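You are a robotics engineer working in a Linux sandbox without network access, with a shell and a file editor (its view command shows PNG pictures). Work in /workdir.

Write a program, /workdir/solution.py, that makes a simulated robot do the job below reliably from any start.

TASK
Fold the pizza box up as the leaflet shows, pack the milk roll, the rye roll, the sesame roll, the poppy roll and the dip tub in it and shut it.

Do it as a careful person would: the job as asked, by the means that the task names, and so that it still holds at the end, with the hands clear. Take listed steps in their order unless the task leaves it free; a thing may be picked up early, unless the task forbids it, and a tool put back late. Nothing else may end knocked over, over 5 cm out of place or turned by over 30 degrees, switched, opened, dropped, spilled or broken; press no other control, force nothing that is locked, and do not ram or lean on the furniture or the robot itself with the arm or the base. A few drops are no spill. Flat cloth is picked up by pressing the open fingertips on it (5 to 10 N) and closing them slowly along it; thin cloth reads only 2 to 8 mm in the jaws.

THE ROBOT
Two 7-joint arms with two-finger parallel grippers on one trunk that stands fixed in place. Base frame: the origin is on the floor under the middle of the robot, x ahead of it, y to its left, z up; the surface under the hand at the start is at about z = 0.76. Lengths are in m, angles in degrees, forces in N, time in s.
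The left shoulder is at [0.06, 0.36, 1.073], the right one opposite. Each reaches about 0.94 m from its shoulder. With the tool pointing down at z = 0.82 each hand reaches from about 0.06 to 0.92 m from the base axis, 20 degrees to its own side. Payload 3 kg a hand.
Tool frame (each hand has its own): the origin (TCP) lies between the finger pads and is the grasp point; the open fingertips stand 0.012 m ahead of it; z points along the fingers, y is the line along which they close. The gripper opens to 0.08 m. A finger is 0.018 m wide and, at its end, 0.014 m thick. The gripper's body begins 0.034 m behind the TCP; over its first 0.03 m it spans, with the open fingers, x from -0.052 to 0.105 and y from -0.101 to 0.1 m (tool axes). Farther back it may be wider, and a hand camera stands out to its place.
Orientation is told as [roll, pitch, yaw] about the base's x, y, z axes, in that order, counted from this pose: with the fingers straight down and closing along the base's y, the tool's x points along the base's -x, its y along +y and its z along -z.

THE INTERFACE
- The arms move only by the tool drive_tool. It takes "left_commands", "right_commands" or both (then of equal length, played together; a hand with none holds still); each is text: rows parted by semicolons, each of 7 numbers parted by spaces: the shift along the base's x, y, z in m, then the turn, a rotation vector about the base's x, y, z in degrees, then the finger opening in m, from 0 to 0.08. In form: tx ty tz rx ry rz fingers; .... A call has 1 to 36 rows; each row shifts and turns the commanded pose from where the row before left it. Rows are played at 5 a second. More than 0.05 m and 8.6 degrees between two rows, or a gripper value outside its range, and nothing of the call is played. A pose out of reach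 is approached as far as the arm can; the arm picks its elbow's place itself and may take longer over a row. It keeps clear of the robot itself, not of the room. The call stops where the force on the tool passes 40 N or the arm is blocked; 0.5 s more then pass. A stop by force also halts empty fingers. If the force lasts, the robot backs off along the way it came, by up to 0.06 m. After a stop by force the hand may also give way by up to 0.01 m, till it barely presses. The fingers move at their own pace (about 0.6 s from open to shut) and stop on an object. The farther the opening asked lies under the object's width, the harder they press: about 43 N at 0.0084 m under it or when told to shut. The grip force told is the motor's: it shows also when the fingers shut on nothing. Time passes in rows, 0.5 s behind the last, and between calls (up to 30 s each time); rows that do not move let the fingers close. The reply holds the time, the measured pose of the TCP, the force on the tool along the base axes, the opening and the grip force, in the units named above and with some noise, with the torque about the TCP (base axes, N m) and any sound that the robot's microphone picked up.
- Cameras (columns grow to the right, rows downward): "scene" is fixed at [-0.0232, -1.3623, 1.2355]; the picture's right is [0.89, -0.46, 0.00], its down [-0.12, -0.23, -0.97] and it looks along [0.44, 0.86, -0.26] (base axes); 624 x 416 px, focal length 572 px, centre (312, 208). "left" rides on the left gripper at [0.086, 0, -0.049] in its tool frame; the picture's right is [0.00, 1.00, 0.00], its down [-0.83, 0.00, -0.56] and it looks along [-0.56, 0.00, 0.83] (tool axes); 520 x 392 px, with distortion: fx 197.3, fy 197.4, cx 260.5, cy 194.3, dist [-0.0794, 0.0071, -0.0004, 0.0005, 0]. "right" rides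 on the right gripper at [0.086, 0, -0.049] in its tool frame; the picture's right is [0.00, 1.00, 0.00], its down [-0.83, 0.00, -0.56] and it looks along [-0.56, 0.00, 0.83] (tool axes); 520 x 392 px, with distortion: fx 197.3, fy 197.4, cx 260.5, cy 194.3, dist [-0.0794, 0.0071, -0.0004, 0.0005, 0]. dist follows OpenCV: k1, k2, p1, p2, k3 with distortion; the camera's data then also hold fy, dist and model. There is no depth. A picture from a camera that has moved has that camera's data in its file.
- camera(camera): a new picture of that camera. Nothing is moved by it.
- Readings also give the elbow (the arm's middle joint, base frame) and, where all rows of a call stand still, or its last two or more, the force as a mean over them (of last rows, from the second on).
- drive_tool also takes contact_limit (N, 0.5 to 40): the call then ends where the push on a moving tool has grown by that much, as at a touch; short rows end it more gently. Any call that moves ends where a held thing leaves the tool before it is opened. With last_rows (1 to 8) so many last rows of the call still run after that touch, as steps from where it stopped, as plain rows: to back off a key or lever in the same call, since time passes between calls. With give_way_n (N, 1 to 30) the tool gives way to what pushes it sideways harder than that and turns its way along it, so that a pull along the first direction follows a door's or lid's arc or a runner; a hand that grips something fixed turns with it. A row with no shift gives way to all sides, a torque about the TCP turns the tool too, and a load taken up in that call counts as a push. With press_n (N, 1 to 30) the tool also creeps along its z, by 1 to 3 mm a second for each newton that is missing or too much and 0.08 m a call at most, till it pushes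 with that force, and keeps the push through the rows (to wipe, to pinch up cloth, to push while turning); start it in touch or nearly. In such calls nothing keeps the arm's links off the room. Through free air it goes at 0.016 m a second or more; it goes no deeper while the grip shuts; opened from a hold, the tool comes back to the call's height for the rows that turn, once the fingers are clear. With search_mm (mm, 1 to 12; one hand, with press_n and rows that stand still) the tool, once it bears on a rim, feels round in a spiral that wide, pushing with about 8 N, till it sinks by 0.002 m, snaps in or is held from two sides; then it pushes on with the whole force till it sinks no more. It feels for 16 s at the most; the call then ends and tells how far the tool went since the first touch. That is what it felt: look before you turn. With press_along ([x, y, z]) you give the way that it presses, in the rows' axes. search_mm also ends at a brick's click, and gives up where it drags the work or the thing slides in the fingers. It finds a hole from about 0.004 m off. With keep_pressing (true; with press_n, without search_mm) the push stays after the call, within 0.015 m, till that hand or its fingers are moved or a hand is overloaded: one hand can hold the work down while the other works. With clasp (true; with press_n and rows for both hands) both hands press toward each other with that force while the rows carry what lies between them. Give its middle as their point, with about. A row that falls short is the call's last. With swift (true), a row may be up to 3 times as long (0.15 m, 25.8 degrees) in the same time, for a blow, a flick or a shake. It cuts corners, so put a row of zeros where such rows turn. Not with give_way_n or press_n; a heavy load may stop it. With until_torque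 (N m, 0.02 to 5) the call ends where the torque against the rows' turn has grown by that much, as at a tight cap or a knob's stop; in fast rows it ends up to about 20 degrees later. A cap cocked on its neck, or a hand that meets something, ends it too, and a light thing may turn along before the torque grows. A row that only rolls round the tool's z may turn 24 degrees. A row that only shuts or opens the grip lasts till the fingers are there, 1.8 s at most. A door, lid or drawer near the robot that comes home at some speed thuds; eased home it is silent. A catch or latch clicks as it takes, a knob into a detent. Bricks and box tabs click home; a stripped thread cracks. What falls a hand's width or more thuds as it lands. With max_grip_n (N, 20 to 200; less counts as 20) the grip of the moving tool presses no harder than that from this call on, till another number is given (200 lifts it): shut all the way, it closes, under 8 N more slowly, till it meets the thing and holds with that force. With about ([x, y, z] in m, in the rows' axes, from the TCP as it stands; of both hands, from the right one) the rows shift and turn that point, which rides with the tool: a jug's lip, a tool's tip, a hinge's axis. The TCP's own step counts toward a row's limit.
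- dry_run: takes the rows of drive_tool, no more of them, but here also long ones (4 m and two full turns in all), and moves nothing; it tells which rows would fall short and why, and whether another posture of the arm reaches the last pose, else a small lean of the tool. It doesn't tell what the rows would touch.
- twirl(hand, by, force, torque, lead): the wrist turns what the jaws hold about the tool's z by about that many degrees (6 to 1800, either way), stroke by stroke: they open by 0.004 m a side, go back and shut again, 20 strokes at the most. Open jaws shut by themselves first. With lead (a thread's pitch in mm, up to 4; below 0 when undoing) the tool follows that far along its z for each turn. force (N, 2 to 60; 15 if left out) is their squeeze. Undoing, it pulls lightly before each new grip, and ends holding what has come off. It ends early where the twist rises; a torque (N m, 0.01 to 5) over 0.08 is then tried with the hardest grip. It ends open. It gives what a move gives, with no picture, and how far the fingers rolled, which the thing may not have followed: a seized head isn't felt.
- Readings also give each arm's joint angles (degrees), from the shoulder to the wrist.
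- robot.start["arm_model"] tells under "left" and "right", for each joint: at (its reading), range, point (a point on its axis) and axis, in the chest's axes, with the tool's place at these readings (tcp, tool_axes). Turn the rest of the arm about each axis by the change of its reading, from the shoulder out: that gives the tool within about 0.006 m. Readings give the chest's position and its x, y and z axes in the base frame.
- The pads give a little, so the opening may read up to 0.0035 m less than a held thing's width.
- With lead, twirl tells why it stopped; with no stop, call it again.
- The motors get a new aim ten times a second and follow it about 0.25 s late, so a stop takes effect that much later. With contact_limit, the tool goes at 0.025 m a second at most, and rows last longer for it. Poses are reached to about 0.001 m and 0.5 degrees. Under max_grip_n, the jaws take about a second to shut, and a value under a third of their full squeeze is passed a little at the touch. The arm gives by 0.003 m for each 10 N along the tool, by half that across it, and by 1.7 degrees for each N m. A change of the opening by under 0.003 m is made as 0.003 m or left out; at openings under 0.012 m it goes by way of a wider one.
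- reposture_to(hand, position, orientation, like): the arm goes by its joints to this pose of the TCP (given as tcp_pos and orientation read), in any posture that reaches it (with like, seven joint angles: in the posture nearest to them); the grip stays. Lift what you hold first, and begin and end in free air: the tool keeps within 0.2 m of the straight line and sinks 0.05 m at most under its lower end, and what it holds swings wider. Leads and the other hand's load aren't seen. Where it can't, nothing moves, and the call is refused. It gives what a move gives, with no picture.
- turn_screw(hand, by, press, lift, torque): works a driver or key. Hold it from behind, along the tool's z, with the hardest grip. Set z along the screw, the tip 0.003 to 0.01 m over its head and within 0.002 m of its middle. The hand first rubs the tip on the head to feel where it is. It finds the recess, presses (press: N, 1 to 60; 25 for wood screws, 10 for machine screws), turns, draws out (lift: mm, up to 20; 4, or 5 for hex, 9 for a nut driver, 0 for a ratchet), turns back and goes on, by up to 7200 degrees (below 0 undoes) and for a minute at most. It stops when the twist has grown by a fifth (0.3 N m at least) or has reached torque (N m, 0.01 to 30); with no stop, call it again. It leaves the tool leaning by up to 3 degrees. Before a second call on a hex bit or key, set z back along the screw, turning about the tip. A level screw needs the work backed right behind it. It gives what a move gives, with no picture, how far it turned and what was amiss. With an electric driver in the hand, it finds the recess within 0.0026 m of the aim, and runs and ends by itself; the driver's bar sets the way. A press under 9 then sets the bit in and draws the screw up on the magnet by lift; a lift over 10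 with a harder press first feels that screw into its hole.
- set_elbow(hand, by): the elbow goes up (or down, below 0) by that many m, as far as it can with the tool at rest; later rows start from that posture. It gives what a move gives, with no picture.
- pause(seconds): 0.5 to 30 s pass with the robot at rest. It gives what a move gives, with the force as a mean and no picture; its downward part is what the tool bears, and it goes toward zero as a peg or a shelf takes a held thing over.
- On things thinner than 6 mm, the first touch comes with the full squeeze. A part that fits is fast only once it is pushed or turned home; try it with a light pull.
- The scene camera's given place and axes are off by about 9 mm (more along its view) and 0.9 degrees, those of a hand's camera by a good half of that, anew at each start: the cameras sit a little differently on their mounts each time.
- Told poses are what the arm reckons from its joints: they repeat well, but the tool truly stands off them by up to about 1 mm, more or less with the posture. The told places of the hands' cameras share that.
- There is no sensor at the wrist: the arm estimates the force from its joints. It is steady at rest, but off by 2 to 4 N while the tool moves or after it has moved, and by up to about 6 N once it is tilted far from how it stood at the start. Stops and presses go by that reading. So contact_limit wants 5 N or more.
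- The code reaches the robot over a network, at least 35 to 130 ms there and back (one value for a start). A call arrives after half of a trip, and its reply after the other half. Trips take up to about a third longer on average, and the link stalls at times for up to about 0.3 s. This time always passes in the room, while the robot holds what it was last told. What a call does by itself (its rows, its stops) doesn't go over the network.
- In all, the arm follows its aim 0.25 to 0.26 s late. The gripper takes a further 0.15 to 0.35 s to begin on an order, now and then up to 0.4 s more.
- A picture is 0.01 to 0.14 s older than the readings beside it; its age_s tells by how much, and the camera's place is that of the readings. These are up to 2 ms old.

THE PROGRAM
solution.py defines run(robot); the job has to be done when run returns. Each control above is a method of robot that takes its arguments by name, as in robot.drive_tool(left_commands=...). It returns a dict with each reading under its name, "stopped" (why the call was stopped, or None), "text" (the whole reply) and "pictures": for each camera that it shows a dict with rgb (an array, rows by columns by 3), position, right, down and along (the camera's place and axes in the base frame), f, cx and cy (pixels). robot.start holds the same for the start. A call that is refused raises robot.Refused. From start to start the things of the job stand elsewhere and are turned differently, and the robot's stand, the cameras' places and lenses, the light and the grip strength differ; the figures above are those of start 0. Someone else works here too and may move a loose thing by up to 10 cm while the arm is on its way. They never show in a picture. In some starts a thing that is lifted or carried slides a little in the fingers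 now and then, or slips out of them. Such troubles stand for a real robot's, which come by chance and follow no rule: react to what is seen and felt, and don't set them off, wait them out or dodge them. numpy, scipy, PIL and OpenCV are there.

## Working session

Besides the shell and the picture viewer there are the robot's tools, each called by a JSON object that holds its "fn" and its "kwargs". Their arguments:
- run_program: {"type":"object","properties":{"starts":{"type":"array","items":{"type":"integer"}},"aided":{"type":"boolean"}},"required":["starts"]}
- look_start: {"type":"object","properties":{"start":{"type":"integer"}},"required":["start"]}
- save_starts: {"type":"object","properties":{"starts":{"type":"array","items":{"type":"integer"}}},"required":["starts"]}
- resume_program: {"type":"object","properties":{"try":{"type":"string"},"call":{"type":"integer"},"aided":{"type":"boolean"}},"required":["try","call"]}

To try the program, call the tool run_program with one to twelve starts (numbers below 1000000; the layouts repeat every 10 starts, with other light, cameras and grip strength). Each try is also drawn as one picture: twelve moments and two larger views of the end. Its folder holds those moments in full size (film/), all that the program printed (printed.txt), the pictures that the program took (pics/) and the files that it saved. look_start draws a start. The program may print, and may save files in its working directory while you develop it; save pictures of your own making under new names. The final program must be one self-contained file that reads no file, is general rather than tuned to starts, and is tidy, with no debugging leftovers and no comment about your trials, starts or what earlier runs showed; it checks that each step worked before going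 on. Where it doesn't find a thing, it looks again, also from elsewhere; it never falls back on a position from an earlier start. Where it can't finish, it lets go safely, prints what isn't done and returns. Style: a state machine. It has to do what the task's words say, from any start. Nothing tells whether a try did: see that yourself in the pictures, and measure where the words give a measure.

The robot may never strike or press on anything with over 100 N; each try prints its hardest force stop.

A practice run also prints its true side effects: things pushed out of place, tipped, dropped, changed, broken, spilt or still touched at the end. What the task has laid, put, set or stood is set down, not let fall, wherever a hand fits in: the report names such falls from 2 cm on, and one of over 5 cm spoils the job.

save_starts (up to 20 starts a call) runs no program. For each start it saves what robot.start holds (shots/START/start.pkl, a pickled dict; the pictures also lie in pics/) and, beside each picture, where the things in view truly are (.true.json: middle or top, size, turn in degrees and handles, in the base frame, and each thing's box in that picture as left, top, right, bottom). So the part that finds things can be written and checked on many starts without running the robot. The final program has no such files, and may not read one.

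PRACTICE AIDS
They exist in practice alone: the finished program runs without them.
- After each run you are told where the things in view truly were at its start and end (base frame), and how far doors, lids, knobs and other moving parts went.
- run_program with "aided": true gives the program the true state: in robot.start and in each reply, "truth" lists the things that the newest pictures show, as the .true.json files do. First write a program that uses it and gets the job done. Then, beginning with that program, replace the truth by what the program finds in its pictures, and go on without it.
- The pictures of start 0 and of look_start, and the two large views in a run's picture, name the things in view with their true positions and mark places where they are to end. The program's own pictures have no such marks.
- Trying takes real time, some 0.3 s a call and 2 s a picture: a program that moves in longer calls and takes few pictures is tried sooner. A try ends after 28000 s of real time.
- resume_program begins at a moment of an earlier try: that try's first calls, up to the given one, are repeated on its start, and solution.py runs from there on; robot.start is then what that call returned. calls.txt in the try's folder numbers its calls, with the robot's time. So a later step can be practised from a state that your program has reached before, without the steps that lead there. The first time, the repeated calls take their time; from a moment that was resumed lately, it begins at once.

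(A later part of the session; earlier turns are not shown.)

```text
truly, at the start (base frame, m): pizza box middle [0.614, -0.149, 0.761], turned -175.0 degrees; milk roll middle [0.479, 0.215, 0.782], turned -83.0 degrees; pizza box inside top [0.614, -0.15, 0.763], turned -175.0 degrees; rye roll middle [0.49, 0.132, 0.781], turned -58.0 degrees; sesame roll middle [0.564, 0.226, 0.781], turned -33.0 degrees; poppy roll middle [0.575, 0.143, 0.781], turned -8.0 degrees; dip tub middle [0.668, 0.147, 0.773], turned -91.0 degrees; pizza box right side middle [0.496, -0.158, 0.761], turned to 0.0 degrees (shut 90.0, open 0.0); pizza box right front ear middle [0.486, -0.036, 0.761], turned to -0.0 degrees (shut 90.0, open 0.0); pizza box front wall middle [0.603, -0.026, 0.761], turned to -0.0 degrees (shut 90.0, open 0.0); pizza box right back ear middle [0.506, -0.28, 0.761], turned to 0.0 degrees (shut 90.0, open 0.0); pizza box back wall middle [0.624, -0.271, 0.761], turned to -0.0 degrees (shut 90.0, open 0.0); pizza box wall top middle [0.601, 0.004, 0.761], turned to -0.0 degrees (shut 90.0, open 0.0); bread board middle [0.527, 0.179, 0.764], turned -83.0 degrees; pizza box inner wall middle [0.599, 0.033, 0.761], turned to -0.0 degrees (shut 90.0, open 0.0); pizza box left side middle [0.731, -0.139, 0.761], turned to 0.0 degrees (shut 90.0, open 0.0)
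truly, at the end (base frame, m): pizza box wall top middle [0.516, -0.009, 0.815], turned to 88.5 degrees (shut 90.0, open 0.0); pizza box lid middle [0.516, -0.11, 0.814], turned to 92.4 degrees (shut 90.0, open 0.0); pizza box lid flap middle [0.516, -0.018, 0.792], turned to 87.3 degrees (shut 90.0, open 0.0); pizza box inner wall middle [0.516, -0.013, 0.789], turned to 90.7 degrees (shut 90.0, open 0.0); pizza box front wall middle [0.516, -0.006, 0.788], turned to 89.5 degrees (shut 90.0, open 0.0); pizza box right lid wing middle [0.43, -0.106, 0.793], turned to 92.6 degrees (shut 90.0, open 0.0); pizza box left lid wing middle [0.602, -0.107, 0.793], turned to 91.8 degrees (shut 90.0, open 0.0); pizza box right side middle [0.424, -0.103, 0.788], turned to 89.9 degrees (shut 90.0, open 0.0); pizza box left side middle [0.607, -0.103, 0.788], turned to 90.1 degrees (shut 90.0, open 0.0); pizza box back wall middle [0.516, -0.201, 0.788], turned to 87.6 degrees (shut 90.0, open 0.0); bread board middle [0.527, 0.179, 0.764], turned -83.0 degrees
truly, parts that move: pizza box right side turns from 90 (shut) to 0 (open) degrees: 0 at the start, 0 to 155.3 on the way, 89.9 at the end; pizza box right front ear turns from 90 (shut) to 0 (open) degrees: -0 at the start, -52.9 to 162.6 on the way, 89.6 at the end; pizza box front wall turns from 90 (shut) to 0 (open) degrees: -0 at the start, -0.4 to 90.5 on the way, 89.5 at the end; pizza box right back ear turns from 90 (shut) to 0 (open) degrees: 0 at the start, -59.5 to 162.3 on the way, 89.5 at the end; pizza box back wall turns from 90 (shut) to 0 (open) degrees: -0 at the start, -2 to 90.5 on the way, 87.6 at the end; pizza box wall top turns from 90 (shut) to 0 (open) degrees: -0 at the start, -0 to 97.2 on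 the way, 88.5 at the end; pizza box inner wall turns from 90 (shut) to 0 (open) degrees: -0 at the start, -0 to 110.7 on the way, 90.7 at the end; pizza box left side turns from 90 (shut) to 0 (open) degrees: 0 at the start, -0.1 to 156.4 on the way, 90.1 at the end
   moved rye roll [ 4. 63.] 0.008 hand z 0.12
   ! injected 330 rye roll [10. 88.] True
   ! stayed behind 332 rye roll
   ! injected 423 poppy roll [23. 87.] False
   moved poppy roll [11. 59.] -0.005 hand z 0.125
   ! end 450 5 milk [-54 -30  17]/0 rye  [ 25 -57  16]/170 sesa [56 24 16]/0 popp [11 57 14]/170 dip  [ 0 -3 16]/0

start 3049: the program ran to its end; ended at 939 s after 511 calls; force stops 0; side effects: knot roll broken; knot roll broken; knot roll was dropped, not set down; picture: runs/155_start3049/film.png
truly, at the start (base frame, m): pizza box middle [0.676, -0.15, 0.761], turned -165.0 degrees; milk roll middle [0.584, 0.204, 0.782], turned -92.0 degrees; pizza box inside top [0.676, -0.152, 0.763], turned -165.0 degrees; rye roll middle [0.581, 0.12, 0.781], turned -67.0 degrees; sesame roll middle [0.67, 0.201, 0.781], turned -42.0 degrees; poppy roll middle [0.667, 0.117, 0.781], turned -17.0 degrees; dip tub middle [0.766, 0.132, 0.773], turned -91.0 degrees; bread board middle [0.626, 0.161, 0.764], turned -92.0 degrees; pizza box right side middle [0.562, -0.182, 0.761], turned to 0.0 degrees (shut 90.0, open 0.0); pizza box right back ear middle [0.595, -0.3, 0.761], turned to 0.0 degrees (shut 90.0, open 0.0); pizza box inner wall middle [0.627, 0.026, 0.761], turned to -0.0 degrees (shut 90.0, open 0.0); pizza box wall top middle [0.635, -0.002, 0.761], turned to -0.0 degrees (shut 90.0, open 0.0); pizza box back wall middle [0.709, -0.269, 0.761], turned to -0.0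 degrees (shut 90.0, open 0.0); pizza box right front ear middle [0.529, -0.063, 0.761], turned to -0.0 degrees (shut 90.0, open 0.0); pizza box front wall middle [0.643, -0.031, 0.761], turned to -0.0 degrees (shut 90.0, open 0.0); pizza box right lid wing middle [0.637, -0.415, 0.761], turned to 0.0 degrees (shut 90.0, open 0.0)
truly, at the end (base frame, m): pizza box wall top middle [0.617, -0.01, 0.815], turned to 88.6 degrees (shut 90.0, open 0.0); pizza box lid middle [0.616, -0.11, 0.813], turned to 93.2 degrees (shut 90.0, open 0.0); pizza box lid flap middle [0.617, -0.018, 0.79], turned to 86.6 degrees (shut 90.0, open 0.0); pizza box inner wall middle [0.617, -0.014, 0.789], turned to 90.6 degrees (shut 90.0, open 0.0); pizza box front wall middle [0.617, -0.006, 0.788], turned to 89.5 degrees (shut 90.0, open 0.0); pizza box right lid wing middle [0.53, -0.106, 0.792], turned to 91.8 degrees (shut 90.0, open 0.0); pizza box left lid wing middle [0.702, -0.108, 0.792], turned to 91.6 degrees (shut 90.0, open 0.0); pizza box right side middle [0.524, -0.102, 0.788], turned to 89.7 degrees (shut 90.0, open 0.0); pizza box left side middle [0.707, -0.104, 0.788], turned to 90.0 degrees (shut 90.0, open 0.0); pizza box back wall middle [0.615, -0.201, 0.788], turned to 87.7 degrees (shut 90.0, open 0.0); bread board middle [0.626, 0.161, 0.764], turned -92.0 degrees
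truly, parts that move: pizza box right side turns from 90 (shut) to 0 (open) degrees: 0 at the start, 0 to 155.4 on the way, 89.7 at the end; pizza box right back ear turns from 90 (shut) to 0 (open) degrees: 0 at the start, -60.2 to 162.6 on the way, 89.5 at the end; pizza box inner wall turns from 90 (shut) to 0 (open) degrees: -0 at the start, -0 to 107.9 on the way, 90.6 at the end; pizza box wall top turns from 90 (shut) to 0 (open) degrees: -0 at the start, -0 to 97.7 on the way, 88.6 at the end; pizza box back wall turns from 90 (shut) to 0 (open) degrees: -0 at the start, -0.1 to 90.5 on the way, 87.7 at the end; pizza box right front ear turns from 90 (shut) to 0 (open) degrees: -0 at the start, -53 to 162 on the way, 89.6 at the end; pizza box front wall turns from 90 (shut) to 0 (open) degrees: -0 at the start, -0.4 to 90.5 on the way, 89.5 at the end; pizza box right lid wing turns from 90 (shut) to 0 (open) degrees: 0 at the start, 0 to 172 on the way, 91.8 at the end
   ! injected 326 milk roll [-46.  79.] False
   moved milk roll [19. 50.] -0.005 hand z 0.125
   ! injected 414 sesame roll [54. 65.] False
   moved sesame roll [ 2. 38.] 0.001 hand z 0.125
   ! end 482 5 milk [-56 -29  14]/170 rye  [ 28 -55  16]/0 sesa [55 65 14]/0 popp [-2 -1 16]/0 dip  [-26  51  16]/0
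```

```bash
cd /workdir; ls; md5sum solution.py tmp/solution_v8.py tmp/solution_v9c.py; wc -l fin/*.py
```

```text
cat.py
dev
fin
mk.py
mk.sh
pics
runs
shots
show.sh
solution.py
start0
tmp
0676a31fe2116a0f687163dcefa1140b  solution.py
3f492188dd1a1cae6d7758992092584c  tmp/solution_v8.py
81ca5a3ae3af625869d6d873b24037ae  tmp/solution_v9c.py
  134 fin/a_geom.py
  114 fin/b_box.py
  418 fin/c_see.py
  166 fin/d_arms.py
  485 fin/e_job.py
  203 fin/f_lid.py
  140 fin/g_pack.py
   77 fin/g_tub.py
   82 fin/h_shut.py
 1819 total
```

```bash
cd /workdir; cat fin/g_pack.py
```

```text
    # ------------------------------------------------------------ packing

    def jaws(self):
        return JAWS_IN_BOX if self.goods[self.good].floor == CARD else JAWS

    def gap(self, points):
        """How far these points stay from the other goods."""
        others = [good.origin for name, good in self.goods.items() if name != self.good]
        return min((np.linalg.norm(points - other, axis=-1).min() - GOOD_RADIUS for other in others), default=np.inf)

    def room(self, hand, width):
        """How far the fingers, this far open and down at a place, stay from the walls and from the other goods."""
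        def fingers(*depths):
            return hand.world([(x, side * (width / 2 + y), 0) for x in (-0.009, 0.009) for side in (-1, 1) for y in depths])

        x, y, _ = self.box.local(fingers(0, 0.0264)).T
        beyond = np.max([abs(x) - 0.09, y - 0.086, -y - 0.0915], 0)
        return min(-beyond.max() if hand.floor == CARD else beyond.min() - 0.012, self.gap(fingers(0, 0.009, 0.018)))

    def spot(self):
        """The good's place in the box: the first free one of the pinwheel, or else the nearest to it that has room."""
        grid = product(np.linspace(-0.055, 0.055, 23), np.linspace(-0.061, 0.054, 24), range(-60, 91, 30))
        spares = sorted(grid, key=lambda spot: np.linalg.norm((vec(*spot) - SPOTS) * (1, 1, 1e-4), axis=1).min())
        for x, y, yaw in (*SPOTS, *spares):
            place = Good(*self.box.world((x, y, 0))[:2], self.box.angle + yaw, CARD)
            if self.gap(place.origin) > GOOD_RADIUS and self.room(place, GRIPS[0]) > 0:
                return place
        raise Failed(f'the box has no room for the {self.good}')

    def sight(self, pose, reach):
        """Looks from a pose, notes the goods within a reach of it, and tells whether the next good is among them."""
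        view = self.view_from(LEFT, pose)
        low, high = (np.clip(pose.p[:2] + way * reach, (self.edge, -1), (self.edge + GOODS_DEPTH, 1)) for way in (-1, 1))
        found = Sorter(view).goods(low, high, self.box if self.folded else None, self.goods)
        self.goods.update({name: good for name, good in found.items() if name not in self.packed})
        return self.good in found

    def sight_box(self):
        return self.sight(self.box.pose((0, -0.025, 0.125), -90, width=self.arms.aim[LEFT].width), 0.13)

    def search_posts(self):
        places = [(self.edge + x, self.goods_y + y) for x, y in ((0.14, 0.05), (0.25, 0.0), (0.2, 0.2), (0.1, -0.05), (0.27, -0.15))]
        return [BASE.pose((x, y, 0.2), 0, width=JAWS) for x, y in places + [(self.box.x + 0.06, self.box.y)]]

    def find_good(self):
        """Chooses the next good. If its place is not known, looks for it in the box and over the table."""
        self.good = next((name for name in GOODS if name not in self.packed), None)
        if self.good is None:
            return self.raise_lid
        self.arms.go(LEFT, self.arms.above(LEFT, 0.12))
        if self.good == TUB and TUB not in self.goods:
            return self.find_tub
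        if self.good in self.goods or self.sight_box() or any(self.sight(post, 0.22) for post in self.search_posts()):
            return self.grasp
        raise Failed(f'the {self.good} is not seen')

    def tick_off(self):
        self.packed.append(self.good)
        return self.find_good

    def best_grasp(self):
        """The hand's place on the good, at the yaw that meets two flat sides and leaves most room."""
        good = self.goods[self.good]
        yaws = np.arange(-180, 46, 15) if self.good == TUB else good.angle % 90 + np.arange(-270, 1, 90)

        def merit(hand):
            body = hand.world([(0.055, 0, 0), (-0.11, 0, 0)] + [(x, y, 0) for x in (-0.025, 0.025) for y in (-0.1, 0.1)])
            room = min(0.012, self.room(hand, self.jaws()), self.edge + GOODS_DEPTH - body[:, 0].max())
            return room - 2e-5 * abs(hand.angle + 45)

        return max((Good(good.x, good.y, yaw, good.floor) for yaw in yaws if -200 < yaw < 70), key=merit)

    def grasp(self):
        """Comes down over the good in stages, looking again at each, and takes it.

        A good in the box stays if it lies where it was set down, or where the fingers have no room to take it again."""
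        arms, yaw = self.arms, 0.0

        def over(height):
            return BASE.pose((*self.goods[self.good].origin[:2], height), yaw, width=self.jaws())

        if not (self.sight_box() if self.goods[self.good].floor == CARD else self.sight(over(0.12), 0.13)):
            del self.goods[self.good]
            return self.find_good
        before, yaw = self.goods[self.good], self.best_grasp().angle
        if before.floor == CARD:
            off = np.linalg.norm(before.origin - self.set_at)
            if self.good == TUB and off > 0.005:
                return self.find_tub
            if off < 0.009 or self.room(self.best_grasp(), self.jaws()) < 0:
                return self.tick_off()
        arms.go(LEFT, over(0.075))
        seen = before.floor == CARD or any(self.sight(over(height), 0.13) for height in (0.05, 0.09, 0.12))
        if not seen or np.linalg.norm(self.goods[self.good].origin - before.origin) > 0.006:
            arms.go(LEFT, arms.above(LEFT, 0.075))
            return self.grasp
        arms.go(LEFT, over(arms.aim[LEFT].p[2] - TABLE_Z - TIP), over(self.goods[self.good].floor + GRIP_HEIGHT), step=0.012)
        self.take(FELT)
        return self.stow

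    def take(self, force):
        """Shuts the fingers a little farther each time, till they feel the good with this force."""
        for width in GRIPS:
            self.arms.wait(LEFT, width)
            self.in_hand = self.arms.squeeze(LEFT) > force
            if self.in_hand:
                return
            self.arms.wait(LEFT, self.jaws())
        raise Failed(f'the fingers do not feel the {self.good}')

    def is_lost(self, seen_lying):
        """The good counts as lost only if it is seen lying somewhere and is no longer felt."""
        self.in_hand = not (seen_lying and self.arms.squeeze(LEFT) < FELT)
        return not self.in_hand

    def set_down(self, place):
        """Carries the good just over the walls and sets it down. If it has slipped into the box, the fingers stay up."""
        arms, width, slips = self.arms, self.arms.aim[LEFT].width, self.arms.slips
        yaw, low = wrap(2 * place.angle, -120) / 2, place.floor + GRIP_HEIGHT + 0.002

        def at(height, opening=width):
            return BASE.pose((place.x, place.y, height), yaw, width=opening)

        arms.go(LEFT, arms.above(LEFT, 0.08), at(0.08), step=0.025)
        if arms.slips > slips:
            self.goods[self.good] = place
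            if self.is_lost(self.sight_box()):
                return
            arms.go(LEFT, at(0.08), step=0.025)
        arms.go(LEFT, at(low), step=0.012)
        self.goods[self.good], self.set_at, self.in_hand = place, place.origin, False
        arms.go(LEFT, *[at(low, JAWS_IN_BOX)] * 3, at(0.075, JAWS_IN_BOX), step=0.015)

    def stow(self):
        """Lifts the good and, unless it has stayed behind, sets it down at its spot. The next look tells whether it lies there."""
        self.arms.go(LEFT, self.arms.above(LEFT, 0.08), step=0.015)
        if not self.is_lost(self.sight(self.arms.aim[LEFT], 0.012)):
            self.set_down(self.spot())
        return self.grasp
```

```bash
cd /workdir; python mk.py final; md5sum solution.py tmp/solution_v9c.py; cat fin/g_tub.py; cat fin/d_arms.py
```

```text
81ca5a3ae3af625869d6d873b24037ae  solution.py
81ca5a3ae3af625869d6d873b24037ae  tmp/solution_v9c.py

    # ------------------------------------------------------------ a tub that has fallen over

    def clearance(self, pose):
        """How far the hand at a pose stays from the box's walls, the leaflet and the packed rolls, which give a little."""
        palm = edge_samples(both_ways((-0.032, 0.1), (0.032, 0.1), (0.032, 0.025), (0.105, 0.025)), 0.004)[:, :2]
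        hand = np.vstack([finger_points(pose.width), np.insert(palm, 2, -0.046, 1)])
        points = pose.p + (hand + (0, 0, TIP)) @ pose.axes.T
        x, y, z = self.box.local(points).T
        walls = np.maximum(np.abs(np.maximum(abs(x) - HALF_X, abs(y) - 0.093)) - 0.004, 4 * (z - WALL - 0.002))
        rolls = self.gap(np.column_stack([points[:, :2], TABLE_Z + 4 * (z - 0.026).clip(0)]))
        return min(walls.min(), rolls + 0.005, self.edge + GOODS_DEPTH - points[:, 0].max())

    def tub_grasp(self, lid, way):
        """The best pose across the lid, and by how much the lid is then tilted from the palm toward the camera."""
        height = max(lid[2] - TABLE_Z + np.interp(-way[2], (0.35, 1), (-0.012, 0.006)), CARD + GRIP_HEIGHT)
        poses = [Frame(*lid[:2], yaw).pose((0, 0, height), 0, lean_x=lean, width=self.jaws())
                 for yaw in range(-235, 91, 5) for lean in (0, -15)]

        def tilt(pose):
            return wrap(np.degrees(np.arctan2(way @ pose.axes[:, 0], -way @ pose.axes[:, 2])), 30)

        def merit(pose):
            skew = abs(way @ pose.axes[:, 1])
            return min(self.clearance(pose), 0.005) - 0.01 * skew - (skew > 0.4) - 2e-5 * abs(tilt(pose)) - 0.004 * (tilt(pose) < -40)

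        best = max(poses, key=merit)
        return best, tilt(best)

    def find_tub(self):
        """Finds out how the tub lies, by its red lid. If it is tipped or in the way of the box's lid, takes it up."""
        arms = self.arms
        if TUB in self.goods:
            near = self.goods.pop(TUB).origin
        else:
            views = [self.view_from(LEFT, post) for post in self.search_posts()]
            near = reddest(views, (self.edge, self.box.y - 0.1), (self.edge + GOODS_DEPTH, self.goods_y + 0.35))
        views = [self.view_from(LEFT, BASE.pose((min(near[0] + x, self.edge + 0.28), near[1] + y, 0.13), 0, width=JAWS))
                 for x, y in ((0.04, -0.07), (-0.02, 0.0), (0.04, 0.07), (0.09, 0.0))]
        lid, way = fit_tub(views, reddest(views, near[:2] - 0.08, near[:2] + 0.08))
        rims = lid + np.vstack([circle(TUB_LID), circle(TUB_FOOT, -TUB_DEPTH)]) @ across(way)
        x, y, z = self.box.local(rims).T
        in_box, upright = abs(x.mean()) < HALF_X and abs(y.mean()) < HALF_Y, way[2] > cos(12) and z.max() < 0.04
        self.goods[TUB] = Good(*lid[:2], 0, CARD if in_box else 0.0)
        if upright and not in_box:
            return self.grasp
        if upright and max(abs(x).max(), y.max()) < LID_CLEAR:
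            return self.tick_off()
        grasp, tilt = self.tub_grasp(lid, way)
        if self.clearance(grasp) < 0:
            if in_box and z.max() < WALL + 0.003:
                return self.tick_off()
            raise Failed(f'the fingers have no room at the fallen {TUB}')
        arms.over(LEFT, grasp.raised(0.045))
        arms.go(LEFT, grasp, step=0.012)
        self.take(FIRM)
        lean = np.clip(tilt - 10, 0, MOST_LEAN) if tilt < MOST_LEAN + 103 else 0
        goal = Frame(*self.board, LEAN_YAW).pose((0, 0, 0), 0, lean_x=lean, width=arms.aim[LEFT].width)
        lowest = (goal.p + (rims - grasp.p) @ grasp.axes @ goal.axes.T)[:, 2].min()
        self.tub_goal = goal.raised(TABLE_Z + BOARD + 0.0015 - lowest)
        return self.turn_tub

    def turn_tub(self):
        """Lets the tub down on the board, as near to upright as a lean of the hand brings it. The next look tells how it settles."""
        arms, goal = self.arms, self.tub_goal
        over_board = BASE.pose((*self.board, 0.09), LEAN_YAW, width=goal.width)
        arms.go(LEFT, arms.above(LEFT, 0.1), step=0.015)
        arms.go(LEFT, over_board, goal.raised(0.045), step=0.025)
        if arms.squeeze(LEFT) > FELT:
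            arms.go(LEFT, goal, step=0.008)
            self.goods[TUB] = Good(*self.board, 0, BOARD)
        else:
            self.goods.pop(TUB, None)
        self.in_hand = False
        arms.wait(LEFT, 0.075)
        arms.go(LEFT, goal.raised(0.08).opened(0.075), over_board.raised(0.04).opened(JAWS), step=0.02)
        return self.find_tub


# ---------------------------------------------------------------- moving

class Stopped(Failed):
    """A move was cut short."""


class OutOfReach(Stopped):
    """A hand came as near to its aim as the arm allows."""


class Arms:
    """Both arms, driven through absolute poses. `aim` follows the robot's commanded poses."""

    def __init__(self, robot):
        self.robot, self.reply = robot, robot.start
        self.clicks = self.slips = 0
        self.aim = {hand: BASE.pose((0, 0, 0), 0, width=0.08) for hand in HANDS}
        self.holds, self.grips = set(), set()
        self.height_error = dict.fromkeys(HANDS, 0.0)
        self.sync(*HANDS)

    def read(self, hand, name):
        return np.array(self.reply[f'{hand}_{name}'])

    def measured(self, hand):
        axes = Rotation.from_euler('xyz', self.read(hand, 'orientation'), degrees=True).as_matrix() @ TOOL_DOWN
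        told = Pose.from_axes(self.read(hand, 'tcp_pos'), axes, self.aim[hand].yaw, self.aim[hand].width)
        return told.raised(-self.height_error[hand])

    def sync(self, *hands):
        self.aim.update({hand: self.measured(hand) for hand in hands})

    def move(self, waypoints, step=0.04, swing=8.0):
        """Plays straight legs through the waypoints, each a dict of poses by hand."""
        hands = [hand for hand in HANDS if any(hand in waypoint for waypoint in waypoints)]
        path, here = [], self.aim
        for waypoint in waypoints:
            there = {**here, **{hand: pose.within_reach(hand) for hand, pose in waypoint.items()}}
            rows = max(here[hand].rows_to(there[hand], step, swing) for hand in hands)
            path += [{hand: here[hand].toward(there[hand], (i + 1) / rows) for hand in hands} for i in range(rows)]
            here = there
        for first in range(0, len(path), 36):
            played = self.play(hands, path[first:first + 36])
            if self.reply['stopped']:
                return self.move(path[min(first + played, len(path) - 1):], step, swing)

    def play(self, hands, path):
        """One call. It may end early where a pinched thing leaves the fingers; any other stop raises."""
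        commands = {}
        for hand in hands:
            poses = [self.aim[hand]] + [row[hand] for row in path]
            rows = [(*(b.p - a.p), *Rotation.from_matrix(b.axes @ a.axes.T).as_rotvec(degrees=True), b.width)
                    for a, b in zip(poses, poses[1:])]
            commands[hand + '_commands'] = '; '.join(' '.join(f'{value:.5f}' for value in row) for row in rows)
        self.reply = self.robot.drive_tool(**commands)
        self.clicks += 'click' in self.reply['text']
        stop = self.reply['stopped'] or ('out of reach' if 'out of reach' in self.reply['text'] else '')
        row = re.search(r'row (\d+)', stop)
        played = min(int(row[1]), len(path)) if row else len(path)
        self.aim.update(path[played - 1])
        if 'left the tool' in stop:
            self.slips += 1
            self.sync(*hands)
        elif stop:
            self.sync(*(HANDS if 'passed its limit' in stop else hands))
            raise Stopped(stop.split(';')[0]) if self.reply['stopped'] else OutOfReach(stop)
        return played

    def go(self, hand, *poses, **pace):
        self.move([{hand: pose} for pose in poses], **pace)

    def wait(self, hand, width):
        """Stands still while the fingers go to this opening."""
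        self.go(hand, *[self.aim[hand].opened(width)] * 4)

    def squeeze(self, hand):
        """The force between the fingers at rest, as a mean: single readings are noisy."""
        self.robot.pause(seconds=0.5)
        return np.mean([self.robot.pause(seconds=0.5)[hand + '_finger_force'] for _ in range(4)])

    def above(self, hand, height):
        return self.aim[hand].raised(max(0.0, TABLE_Z + height - self.aim[hand].p[2]))

    def over(self, hand, pose, height=0.12):
        """Rises to a height, crosses over, lets the lagging arm catch up and comes straight down to the pose."""
        self.release(hand)
        top = pose.raised(max(0.0, TABLE_Z + height - pose.p[2]))
        self.go(hand, self.above(hand, height), top, top, top, pose)

    def repose(self, hand, pose, like=None):
        """Goes by the joints, to the posture nearest to `like` or else to the plain one with the elbow up."""
        pose = pose.within_reach(hand)
        if like is None:
            side, (x, y) = 1 if hand == LEFT else -1, pose.p[:2] - SHOULDERS[hand]
            bearing = -side * np.degrees(np.arctan2(y, x))
            like = (bearing - 15, 20, 15, 130, 0, 40, bearing + side * pose.yaw)
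        orientation = Rotation.from_matrix(pose.axes @ TOOL_DOWN).as_euler('xyz', degrees=True)
        self.reply = self.robot.reposture_to(hand=hand, position=pose.raised(self.height_error[hand]).p.tolist(),
                                             orientation=orientation.tolist(), like=[float(angle) for angle in like])
        self.aim[hand] = pose.opened(self.aim[hand].width)
        self.sync(hand)
        if self.reply['stopped']:
            raise Stopped(self.reply['stopped'].split(';')[0])

    def touch(self, hand, pose):
        """Sets the fingertips down lightly at a pose, and learns by how much the arm misjudges its height."""
        self.over(hand, pose.raised(0.012))
        for depth in (0.002, 0.004, 0.006, 0.008):
            self.go(hand, pose.raised(-depth), step=0.002)
            held_up = self.measured(hand).p[2] - self.aim[hand].p[2]
            if held_up > 0.0013:
                self.height_error[hand] += held_up - depth
                self.aim[hand] = self.aim[hand].raised(depth - held_up)
                return self.go(hand, pose.raised(0.012), step=0.01)
        raise Failed(f'the {hand} hand does not feel the card')

    def press(self, hand, force, way=(0, 0, -1), limit=0.012):
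        """Creeps on till the hand pushes with about this force; the push stays."""
        for _ in range(8):
            missing = force + self.read(hand, 'contact_force') @ way
            if missing < 2 or limit <= 0:
                break
            depth = min(missing / 3500, 0.005)
            self.go(hand, self.aim[hand].moved(depth * np.asarray(way)), step=0.003)
            limit -= depth

    def hold(self, hand, pose):
        """Pins the card to the table with the open fingertips."""
        self.over(hand, pose.opened(0.08).raised(0.012))
        self.holds.add(hand)
        self.go(hand, pose.opened(0.08).raised(-0.003), step=0.002)
        self.press(hand, 24)

    def release(self, hand):
        if hand in self.holds:
            self.holds.remove(hand)
            self.go(hand, self.aim[hand].raised(0.028), step=0.01)

    def pinch(self, hand, pose=None):
        """Shuts the fingers on card, here or on the way to a pose."""
        self.go(hand, *[(pose or self.aim[hand]).opened(0.0)] * 4)
        self.grips.add(hand)
        self.check_grip(hand)

    def check_grip(self, hand):
        if not 0.0015 < self.read(hand, 'gripper_width') < 0.008:
            raise Failed(f'the {hand} hand does not hold the card')

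    def let_go(self, hand, width, back):
        """Opens the fingers and draws them back along themselves."""
        self.grips.discard(hand)
        pose = self.aim[hand].opened(width)
        self.go(hand, pose, pose, pose, pose.moved(-back * pose.axes[:, 2]))

    def withdraw(self, keep=()):
        """Frees the hands from whatever they were at, a pinning hand last. The hands in `keep` do not open."""
        for hand in sorted(HANDS, key=self.holds.__contains__):
            self.holds.discard(hand)
            if self.aim[hand].p[2] < TABLE_Z + 0.19:
                width = self.aim[hand].width
                with suppress(OutOfReach):
                    self.let_go(hand, width if hand in keep else max(width, 0.068), 0.07)
                with suppress(OutOfReach):
                    self.go(hand, self.above(hand, 0.13))
```

```bash
cd /workdir; ls runs/155_start3040 | head -30; cat tmp/x72.py; grep -v "^ " runs/155_start3040/printed.txt | tail -60 | cut -c1-200
```

```text
calls.txt
film
film.png
goods016.pkl
goods280.pkl
goods283.pkl
goods316.pkl
goods321.pkl
goods324.pkl
goods326.pkl
goods328.pkl
goods336.pkl
goods340.pkl
goods343.pkl
goods345.pkl
goods347.pkl
goods350.pkl
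goods357.pkl
goods361.pkl
goods364.pkl
goods366.pkl
goods368.pkl
goods376.pkl
goods380.pkl
goods383.pkl
goods390.pkl
goods394.pkl
goods402.pkl
goods406.pkl
goods412.pkl


def exp(job):
    """Lets two rolls go near the end of their carry, as a slip would, with or without a report."""
    arms, real, done = job.arms, Arms.go, {}
    def go(self, hand, *poses, **pace):
        if job.state == 'stow' and pace.get('step') == 0.025 and len(poses) == 2 and poses[0] is not poses[1] and not done:
            done['rng'] = np.random.default_rng(int(1e5 * job.box.x) + int(1e5 * job.edge)); done['todo'] = set(done['rng'].choice(list(ROLLS), 2, replace=False))
        if job.state == 'stow' and pace.get('step') == 0.025 and len(poses) == 2 and poses[0] is not poses[1] and job.good in done['todo']:
            rng = done['rng']; done['todo'].remove(job.good); a, b = poses
            ya, yb = job.box.local(a.p)[1], job.box.local(b.p)[1]
            y = rng.uniform(0.055, 0.105) if rng.random() < 0.7 else rng.uniform(yb, 0.06)
            near = a.toward(b, (ya - y) / (ya - yb)); told = rng.random() < 0.6
            real(self, hand, a, near, near, *[near.opened(0.07)] * 4, *[near] * 4, b, **pace)
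            self.slips += told; print('   ! injected', job.robot.n, job.good, np.round(1000 * job.box.local(near.p)[:2]), told)
        else: real(self, hand, *poses, **pace)
    Arms.go = go
    job.work(job.survey)
    job.state = 'exp'; job.view_from(LEFT, job.box.pose((0, 0.0, 0.16), -90, width=JAWS))
    print('   ! end', job.robot.n, len(job.packed), ' '.join('%s %s/%.0f' % (k[:4], np.round(1000 * job.box.local(t['centre'])).astype(int), t['tilt']) for k, t in job.robot.T.items() if k in GOODS))
    globals()['STOP'] = ''
    if len(job.packed) == 5: job.work(job.raise_lid)
grasp: stopped in row 2 (left hand): the force on the tool passed its limit at 40 N (the readings are from after the stop)
grasp: stopped in row 4 (left hand): the force on the tool passed its limit at 45 N (the readings are from after the stop)
grasp: stopped in row 2 (left hand): the force on the tool passed its limit at 40 N (the readings are from after the stop)
grasp: stopped in row 4 (left hand): the force on the tool passed its limit at 44 N (the readings are from after the stop)
grasp: stopped in row 2 (left hand): the force on the tool passed its limit at 40 N (the readings are from after the stop)
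grasp: stopped in row 2 (left hand): the force on the tool passed its limit at 40 N (the readings are from after the stop)
Not done: packing the milk roll, packing the rye roll, packing the sesame roll, packing the poppy roll, packing the dip tub, shutting the box
```

```bash
cd /workdir; sed -n 1,140p fin/e_job.py; cat fin/b_box.py | sed -n 1,70p
```

```text
# ---------------------------------------------------------------- the job

SIDE_OF = {LEFT: NEAR, RIGHT: FAR}

# The flat blank: its centre of gravity and radius of gyration, and how far its middle stays from the table's edge.
GRAVITY_Y, GYRATION, ON_TABLE = -0.075, 0.17, 0.047
# How far from its shoulder the right hand can push the blank, and how far from the left one the box may stand to be packed.
PUSH_REACH, PACK_REACH = 0.82, 0.733
# How far the blank's middle stays from the goods, so that the hand at its front wall does not come down on them.
FRONT_ROOM = 0.3
# Where along a wing it is worked on.
WING_AT = 0.14
# Finger openings: astride the lid's hinge, round a good on the table, and round one in the box.
ASTRIDE, JAWS, JAWS_IN_BOX = 0.05, 0.068, 0.058
# Half the width of a roll or the tub, and how far from the box's middle they stay clear of the lid's wings and flap.
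GOOD_RADIUS, LID_CLEAR = 0.026, 0.0815
# The openings tried on a good: the steps are fine, for the jaws may overshoot and dent a roll that is already squeezed.
GRIPS = np.arange(0.0505, 0.042, -0.0016)
# How high the fingertips stand over what a good lies on: below a roll's widest part.
GRIP_HEIGHT = 0.0075
# How far the table is free beyond its edge: the leaflet stands behind the goods.
GOODS_DEPTH = 0.332
# The squeeze (N) from which the fingers count as holding a good, and as holding the tub firmly enough to turn it.
FELT, FIRM = 0.65, 2.0
# How far the hand can lean over the board, camera up, and at what yaw.
MOST_LEAN, LEAN_YAW = 68, 68
# The angles at which the back wall and a wing rest after a first creasing, and that of the lid while its flap is pushed in.
LID_REST, WING_REST, AJAR = 23.5, 44, 68
# The goods' places in the box (x, y, the hand's yaw): a pinwheel that leaves room for the fingers, the wings and the flap.
SPOTS = ((-0.054, -0.031, 0), (0.028, -0.057, 90), (0.054, 0.027, 0), (0, -0.002, -20), (-0.026, 0.05, 90))

# Arm postures (joint angles).
ELBOWS_OUT = {LEFT: (-19, 33, 66, 121, -40, 51, -20), RIGHT: (-107, 45, 98, 149, -57, 56, -55)}
UNDER_RIM = (50, 10, -10, 145, -85, 35, -90)
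LEANING_OUT = (-35, 55, 45, 95, -45, 85, 35)
AT_FLAT_WING = (22, 5, 20, 145, 120, 47, -65)
AT_WING = {LEFT: (20, -10, 20, 145, 60, 47, -40), RIGHT: (-20, 15, -20, 148, 60, 98, -32)}

# After trouble a state is tried again, or else the state named here; each at most so often.
AFTER_TROUBLE = {'start_far_side': 'place_blank', 'lock_tabs': 'inner_wall', 'flap': 'turn_back', 'wings': 'turn_back',
                 'square_wings': 'turn_back', 'grasp': 'find_good', 'tuck_flap': 'raise_lid', 'press_lid': 'raise_lid'}
MOST_TRIES = {'place_blank': 12, 'lock_tabs': 6, 'turn_back': 8, 'find_good': 8, 'grasp': 12, 'stow': 6,
              'find_tub': 10, 'turn_tub': 7, 'tuck_flap': 6}


class Job:
    """The state machine: each state does one step, checks it and returns the next state."""

    def __init__(self, robot):
        self.robot, self.arms = robot, Arms(robot)
        self.mounts = {hand: np.zeros(6) for hand in HANDS}
        self.box, self.bends, self.creases = None, {}, []
        self.edge, self.goods_y, self.board = 0.0, None, None
        self.goods, self.packed = {}, []
        self.good, self.in_hand, self.set_at, self.tub_goal = None, False, np.zeros(3), None
        self.locked = self.folded = False

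    def work(self, state):
        tries, troubled = Counter(), False
        while state:
            name = state.__name__
            tries[name, self.good] += 1
            if tries[name, self.good] > MOST_TRIES.get(name, 4):
                return self.give_up()
            try:
                if troubled:
                    self.recover()
                state, troubled = state(), False
            except (Failed, self.robot.Refused) as trouble:
                print(f'{name}: {trouble}')
                state, troubled = getattr(self, AFTER_TROUBLE.get(name, name)), True

    def recover(self):
        """Frees both hands and looks how things stand."""
        self.arms.withdraw(keep=[LEFT] if self.in_hand else [])
        if self.edge:
            self.look(*([RIGHT] if self.in_hand or not self.mounts[LEFT].any() else HANDS))

    def give_up(self):
        try:
            if self.in_hand:
                self.set_down(self.goods[self.good])
            self.arms.withdraw()
        except (Failed, self.robot.Refused) as trouble:
            print(f'letting go: {trouble}')
        undone = [] if self.folded else ['folding the box']
        undone += [f'packing the {name}' for name in GOODS if name not in self.packed]
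        print('Not done:', ', '.join(undone + ['shutting the box']))

    # ------------------------------------------------------------ looking

    def view(self, hand):
        picture = self.robot.camera(camera=hand)['pictures'][hand]
        return View(hand, picture, robot_spheres(self.arms.reply), self.mounts[hand], self.edge)

    def view_from(self, hand, pose):
        with suppress(OutOfReach):
            self.arms.go(hand, pose, pose)
        return self.view(hand)

    def calibrate(self, hand, views):
        """Fits a camera's mount to the flat blank."""
        self.box = fit_box(views, self.box, self.bends, calibrate=[hand])[0]
        if not agrees(views, self.box, self.bends, 0.65):
            self.mounts[hand][:] = 0
            raise Failed('the views of the blank do not agree')

    def locate(self, views):
        """Measures the box's place and the creases in work; searches farther if it is not where it was left."""
        box, bends = measure_box(views, self.box, self.bends, self.creases)
        if not agrees(views, box, bends, 0.7):
            found = fit_box(views, search_box(views, self.box, self.bends, 0.12, 24), self.bends)[0]
            box, bends = measure_box(views, found, self.bends, self.creases)
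            if not agrees(views, box, bends, 0.6):
                raise Failed('the box does not look as it should')
        self.box, self.bends = box, bends

    def look(self, *hands):
        """These hands rise on both sides of the box and look at it."""
        focus, height = (-0.1, 0.2) if self.locked else (-0.01, 0.15)
        arms, (x, y, _) = self.arms, self.box.world((0, focus, 0))
        posts = {hand: BASE.pose((x, y - 0.15 * side, height), 90 * side, width=0.08) for hand, side in SIDE_OF.items()}
        for hand in hands:
            arms.release(hand)
        with suppress(OutOfReach):
            arms.move([{hand: arms.above(hand, height - 0.02) for hand in hands}, {hand: posts[hand] for hand in hands}])
        for hand in hands:
            with suppress(self.robot.Refused):
                arms.repose(hand, posts[hand], ELBOWS_OUT[hand])
        views = [self.view(hand) for hand in hands]
        self.locate(views)
        return views

    def bend(self, name):
        return self.bends.get(name, 0.0)

    def expect(self, name, least, most=180):
        if not least <= self.bend(name) <= most:


# ---------------------------------------------------------------- the box

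CARD = 0.003
HALF_X, HALF_Y, WALL = 0.0915, 0.0965, 0.053
NEAR, FAR = -1, 1
FRONT, BACK = 1, -1
SIDES = [('side', side) for side in (NEAR, FAR)]
WINGS = [('wing', side) for side in (NEAR, FAR)]
EARS = [('ear', side, end) for side in (FAR, NEAR) for end in (FRONT, BACK)]


def both_ways(*half):
    return list(half) + [(u, -v) for u, v in half[::-1]]


def cut_blank():
    """Panel: parent, hinge point and direction away from the hinge (in the parent), outline (away from, along the hinge)."""
    cut = {'base': (None, None, None, both_ways((-HALF_Y, HALF_X), (HALF_Y, HALF_X))),
           'front wall': ('base', (HALF_Y, 0), (1, 0), both_ways((0, HALF_X), (WALL, HALF_X))),
           'wall top': ('front wall', (WALL, 0), (1, 0), both_ways((0, 0.089), (0.007, 0.089))),
           'inner wall': ('wall top', (0.007, 0), (1, 0), both_ways((0, 0.089), (0.051, 0.0868))),
           'back wall': ('base', (-HALF_Y, 0), (-1, 0), both_ways((0, HALF_X), (WALL, HALF_X))),
           'lid': ('back wall', (WALL, 0), (1, 0), both_ways((0, 0.088), (0.184, 0.088))),
           'flap': ('lid', (0.184, 0), (1, 0), both_ways((0, 0.0832), (0.0455, 0.071)))}
    ear = ((0, 0.002), (0.0593, 0.002), (0.0593, 0.0415), (0.042, 0.0515), (0, 0.0515))
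    wing = ((0, 0.0052), (0.015, 0.0115), (0.03, 0.0275), (0.039, 0.0432), (0.045, 0.058), (0.045, 0.158), (0, 0.178))
    for side in (NEAR, FAR):
        cut['side', side] = ('base', (0, side * HALF_X), (0, side), both_ways((0, 0.093), (WALL, 0.093)))
        cut['wing', side] = ('lid', (0, -side * 0.088), (0, -side), [(u, side * v) for u, v in wing])
        for end in (FRONT, BACK):
            way = -side * end
            cut['ear', side, end] = (('side', side), (0, way * 0.093), (0, way), [(u, -way * v) for u, v in ear])
    return cut


CUT = cut_blank()


class Panel:
    """A panel in the box's frame: u leads away from its hinge, v along it, n is its inner face's normal."""

    def __init__(self, origin, u, v, n, outline):
        self.origin, self.u, self.v, self.n, self.outline = origin, u, v, n, np.array(outline, float)

    def at(self, u, v=0.0, n=0.0):
        return self.origin + np.multiply.outer(u, self.u) + np.multiply.outer(v, self.v) + n * self.n

    def covers(self, points):
        u, v = (points - self.origin) @ self.u, (points - self.origin) @ self.v
        corners = self.outline
        edges = np.roll(corners, -1, 0) - corners
        sides = edges[:, 0] * (v[:, None] - corners[:, 1]) - edges[:, 1] * (u[:, None] - corners[:, 0])
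        return (sides >= 0).all(1) | (sides <= 0).all(1)

    def crosses(self, eye, points):
        """Whether the rays from the eye through the points meet the panel."""
        rays = points - eye
        reach = (self.origin - eye) @ self.n / (rays @ self.n + 1e-12)
        return (reach > 0) & self.covers(eye + reach[:, None] * rays)


def fold(angles):
    """All panels, with the creases at these angles."""
    panels = {'base': Panel(vec(0, 0, CARD / 2), vec(0, 1, 0), vec(1, 0, 0), vec(0, 0, 1), CUT['base'][3])}
    for name, (parent, hinge, away, outline) in CUT.items():
        if parent:
            p, c, s = panels[parent], cos(angles.get(name, 0.0)), sin(angles.get(name, 0.0))
            u, v = away[0] * p.u + away[1] * p.v, away[0] * p.v - away[1] * p.u
```

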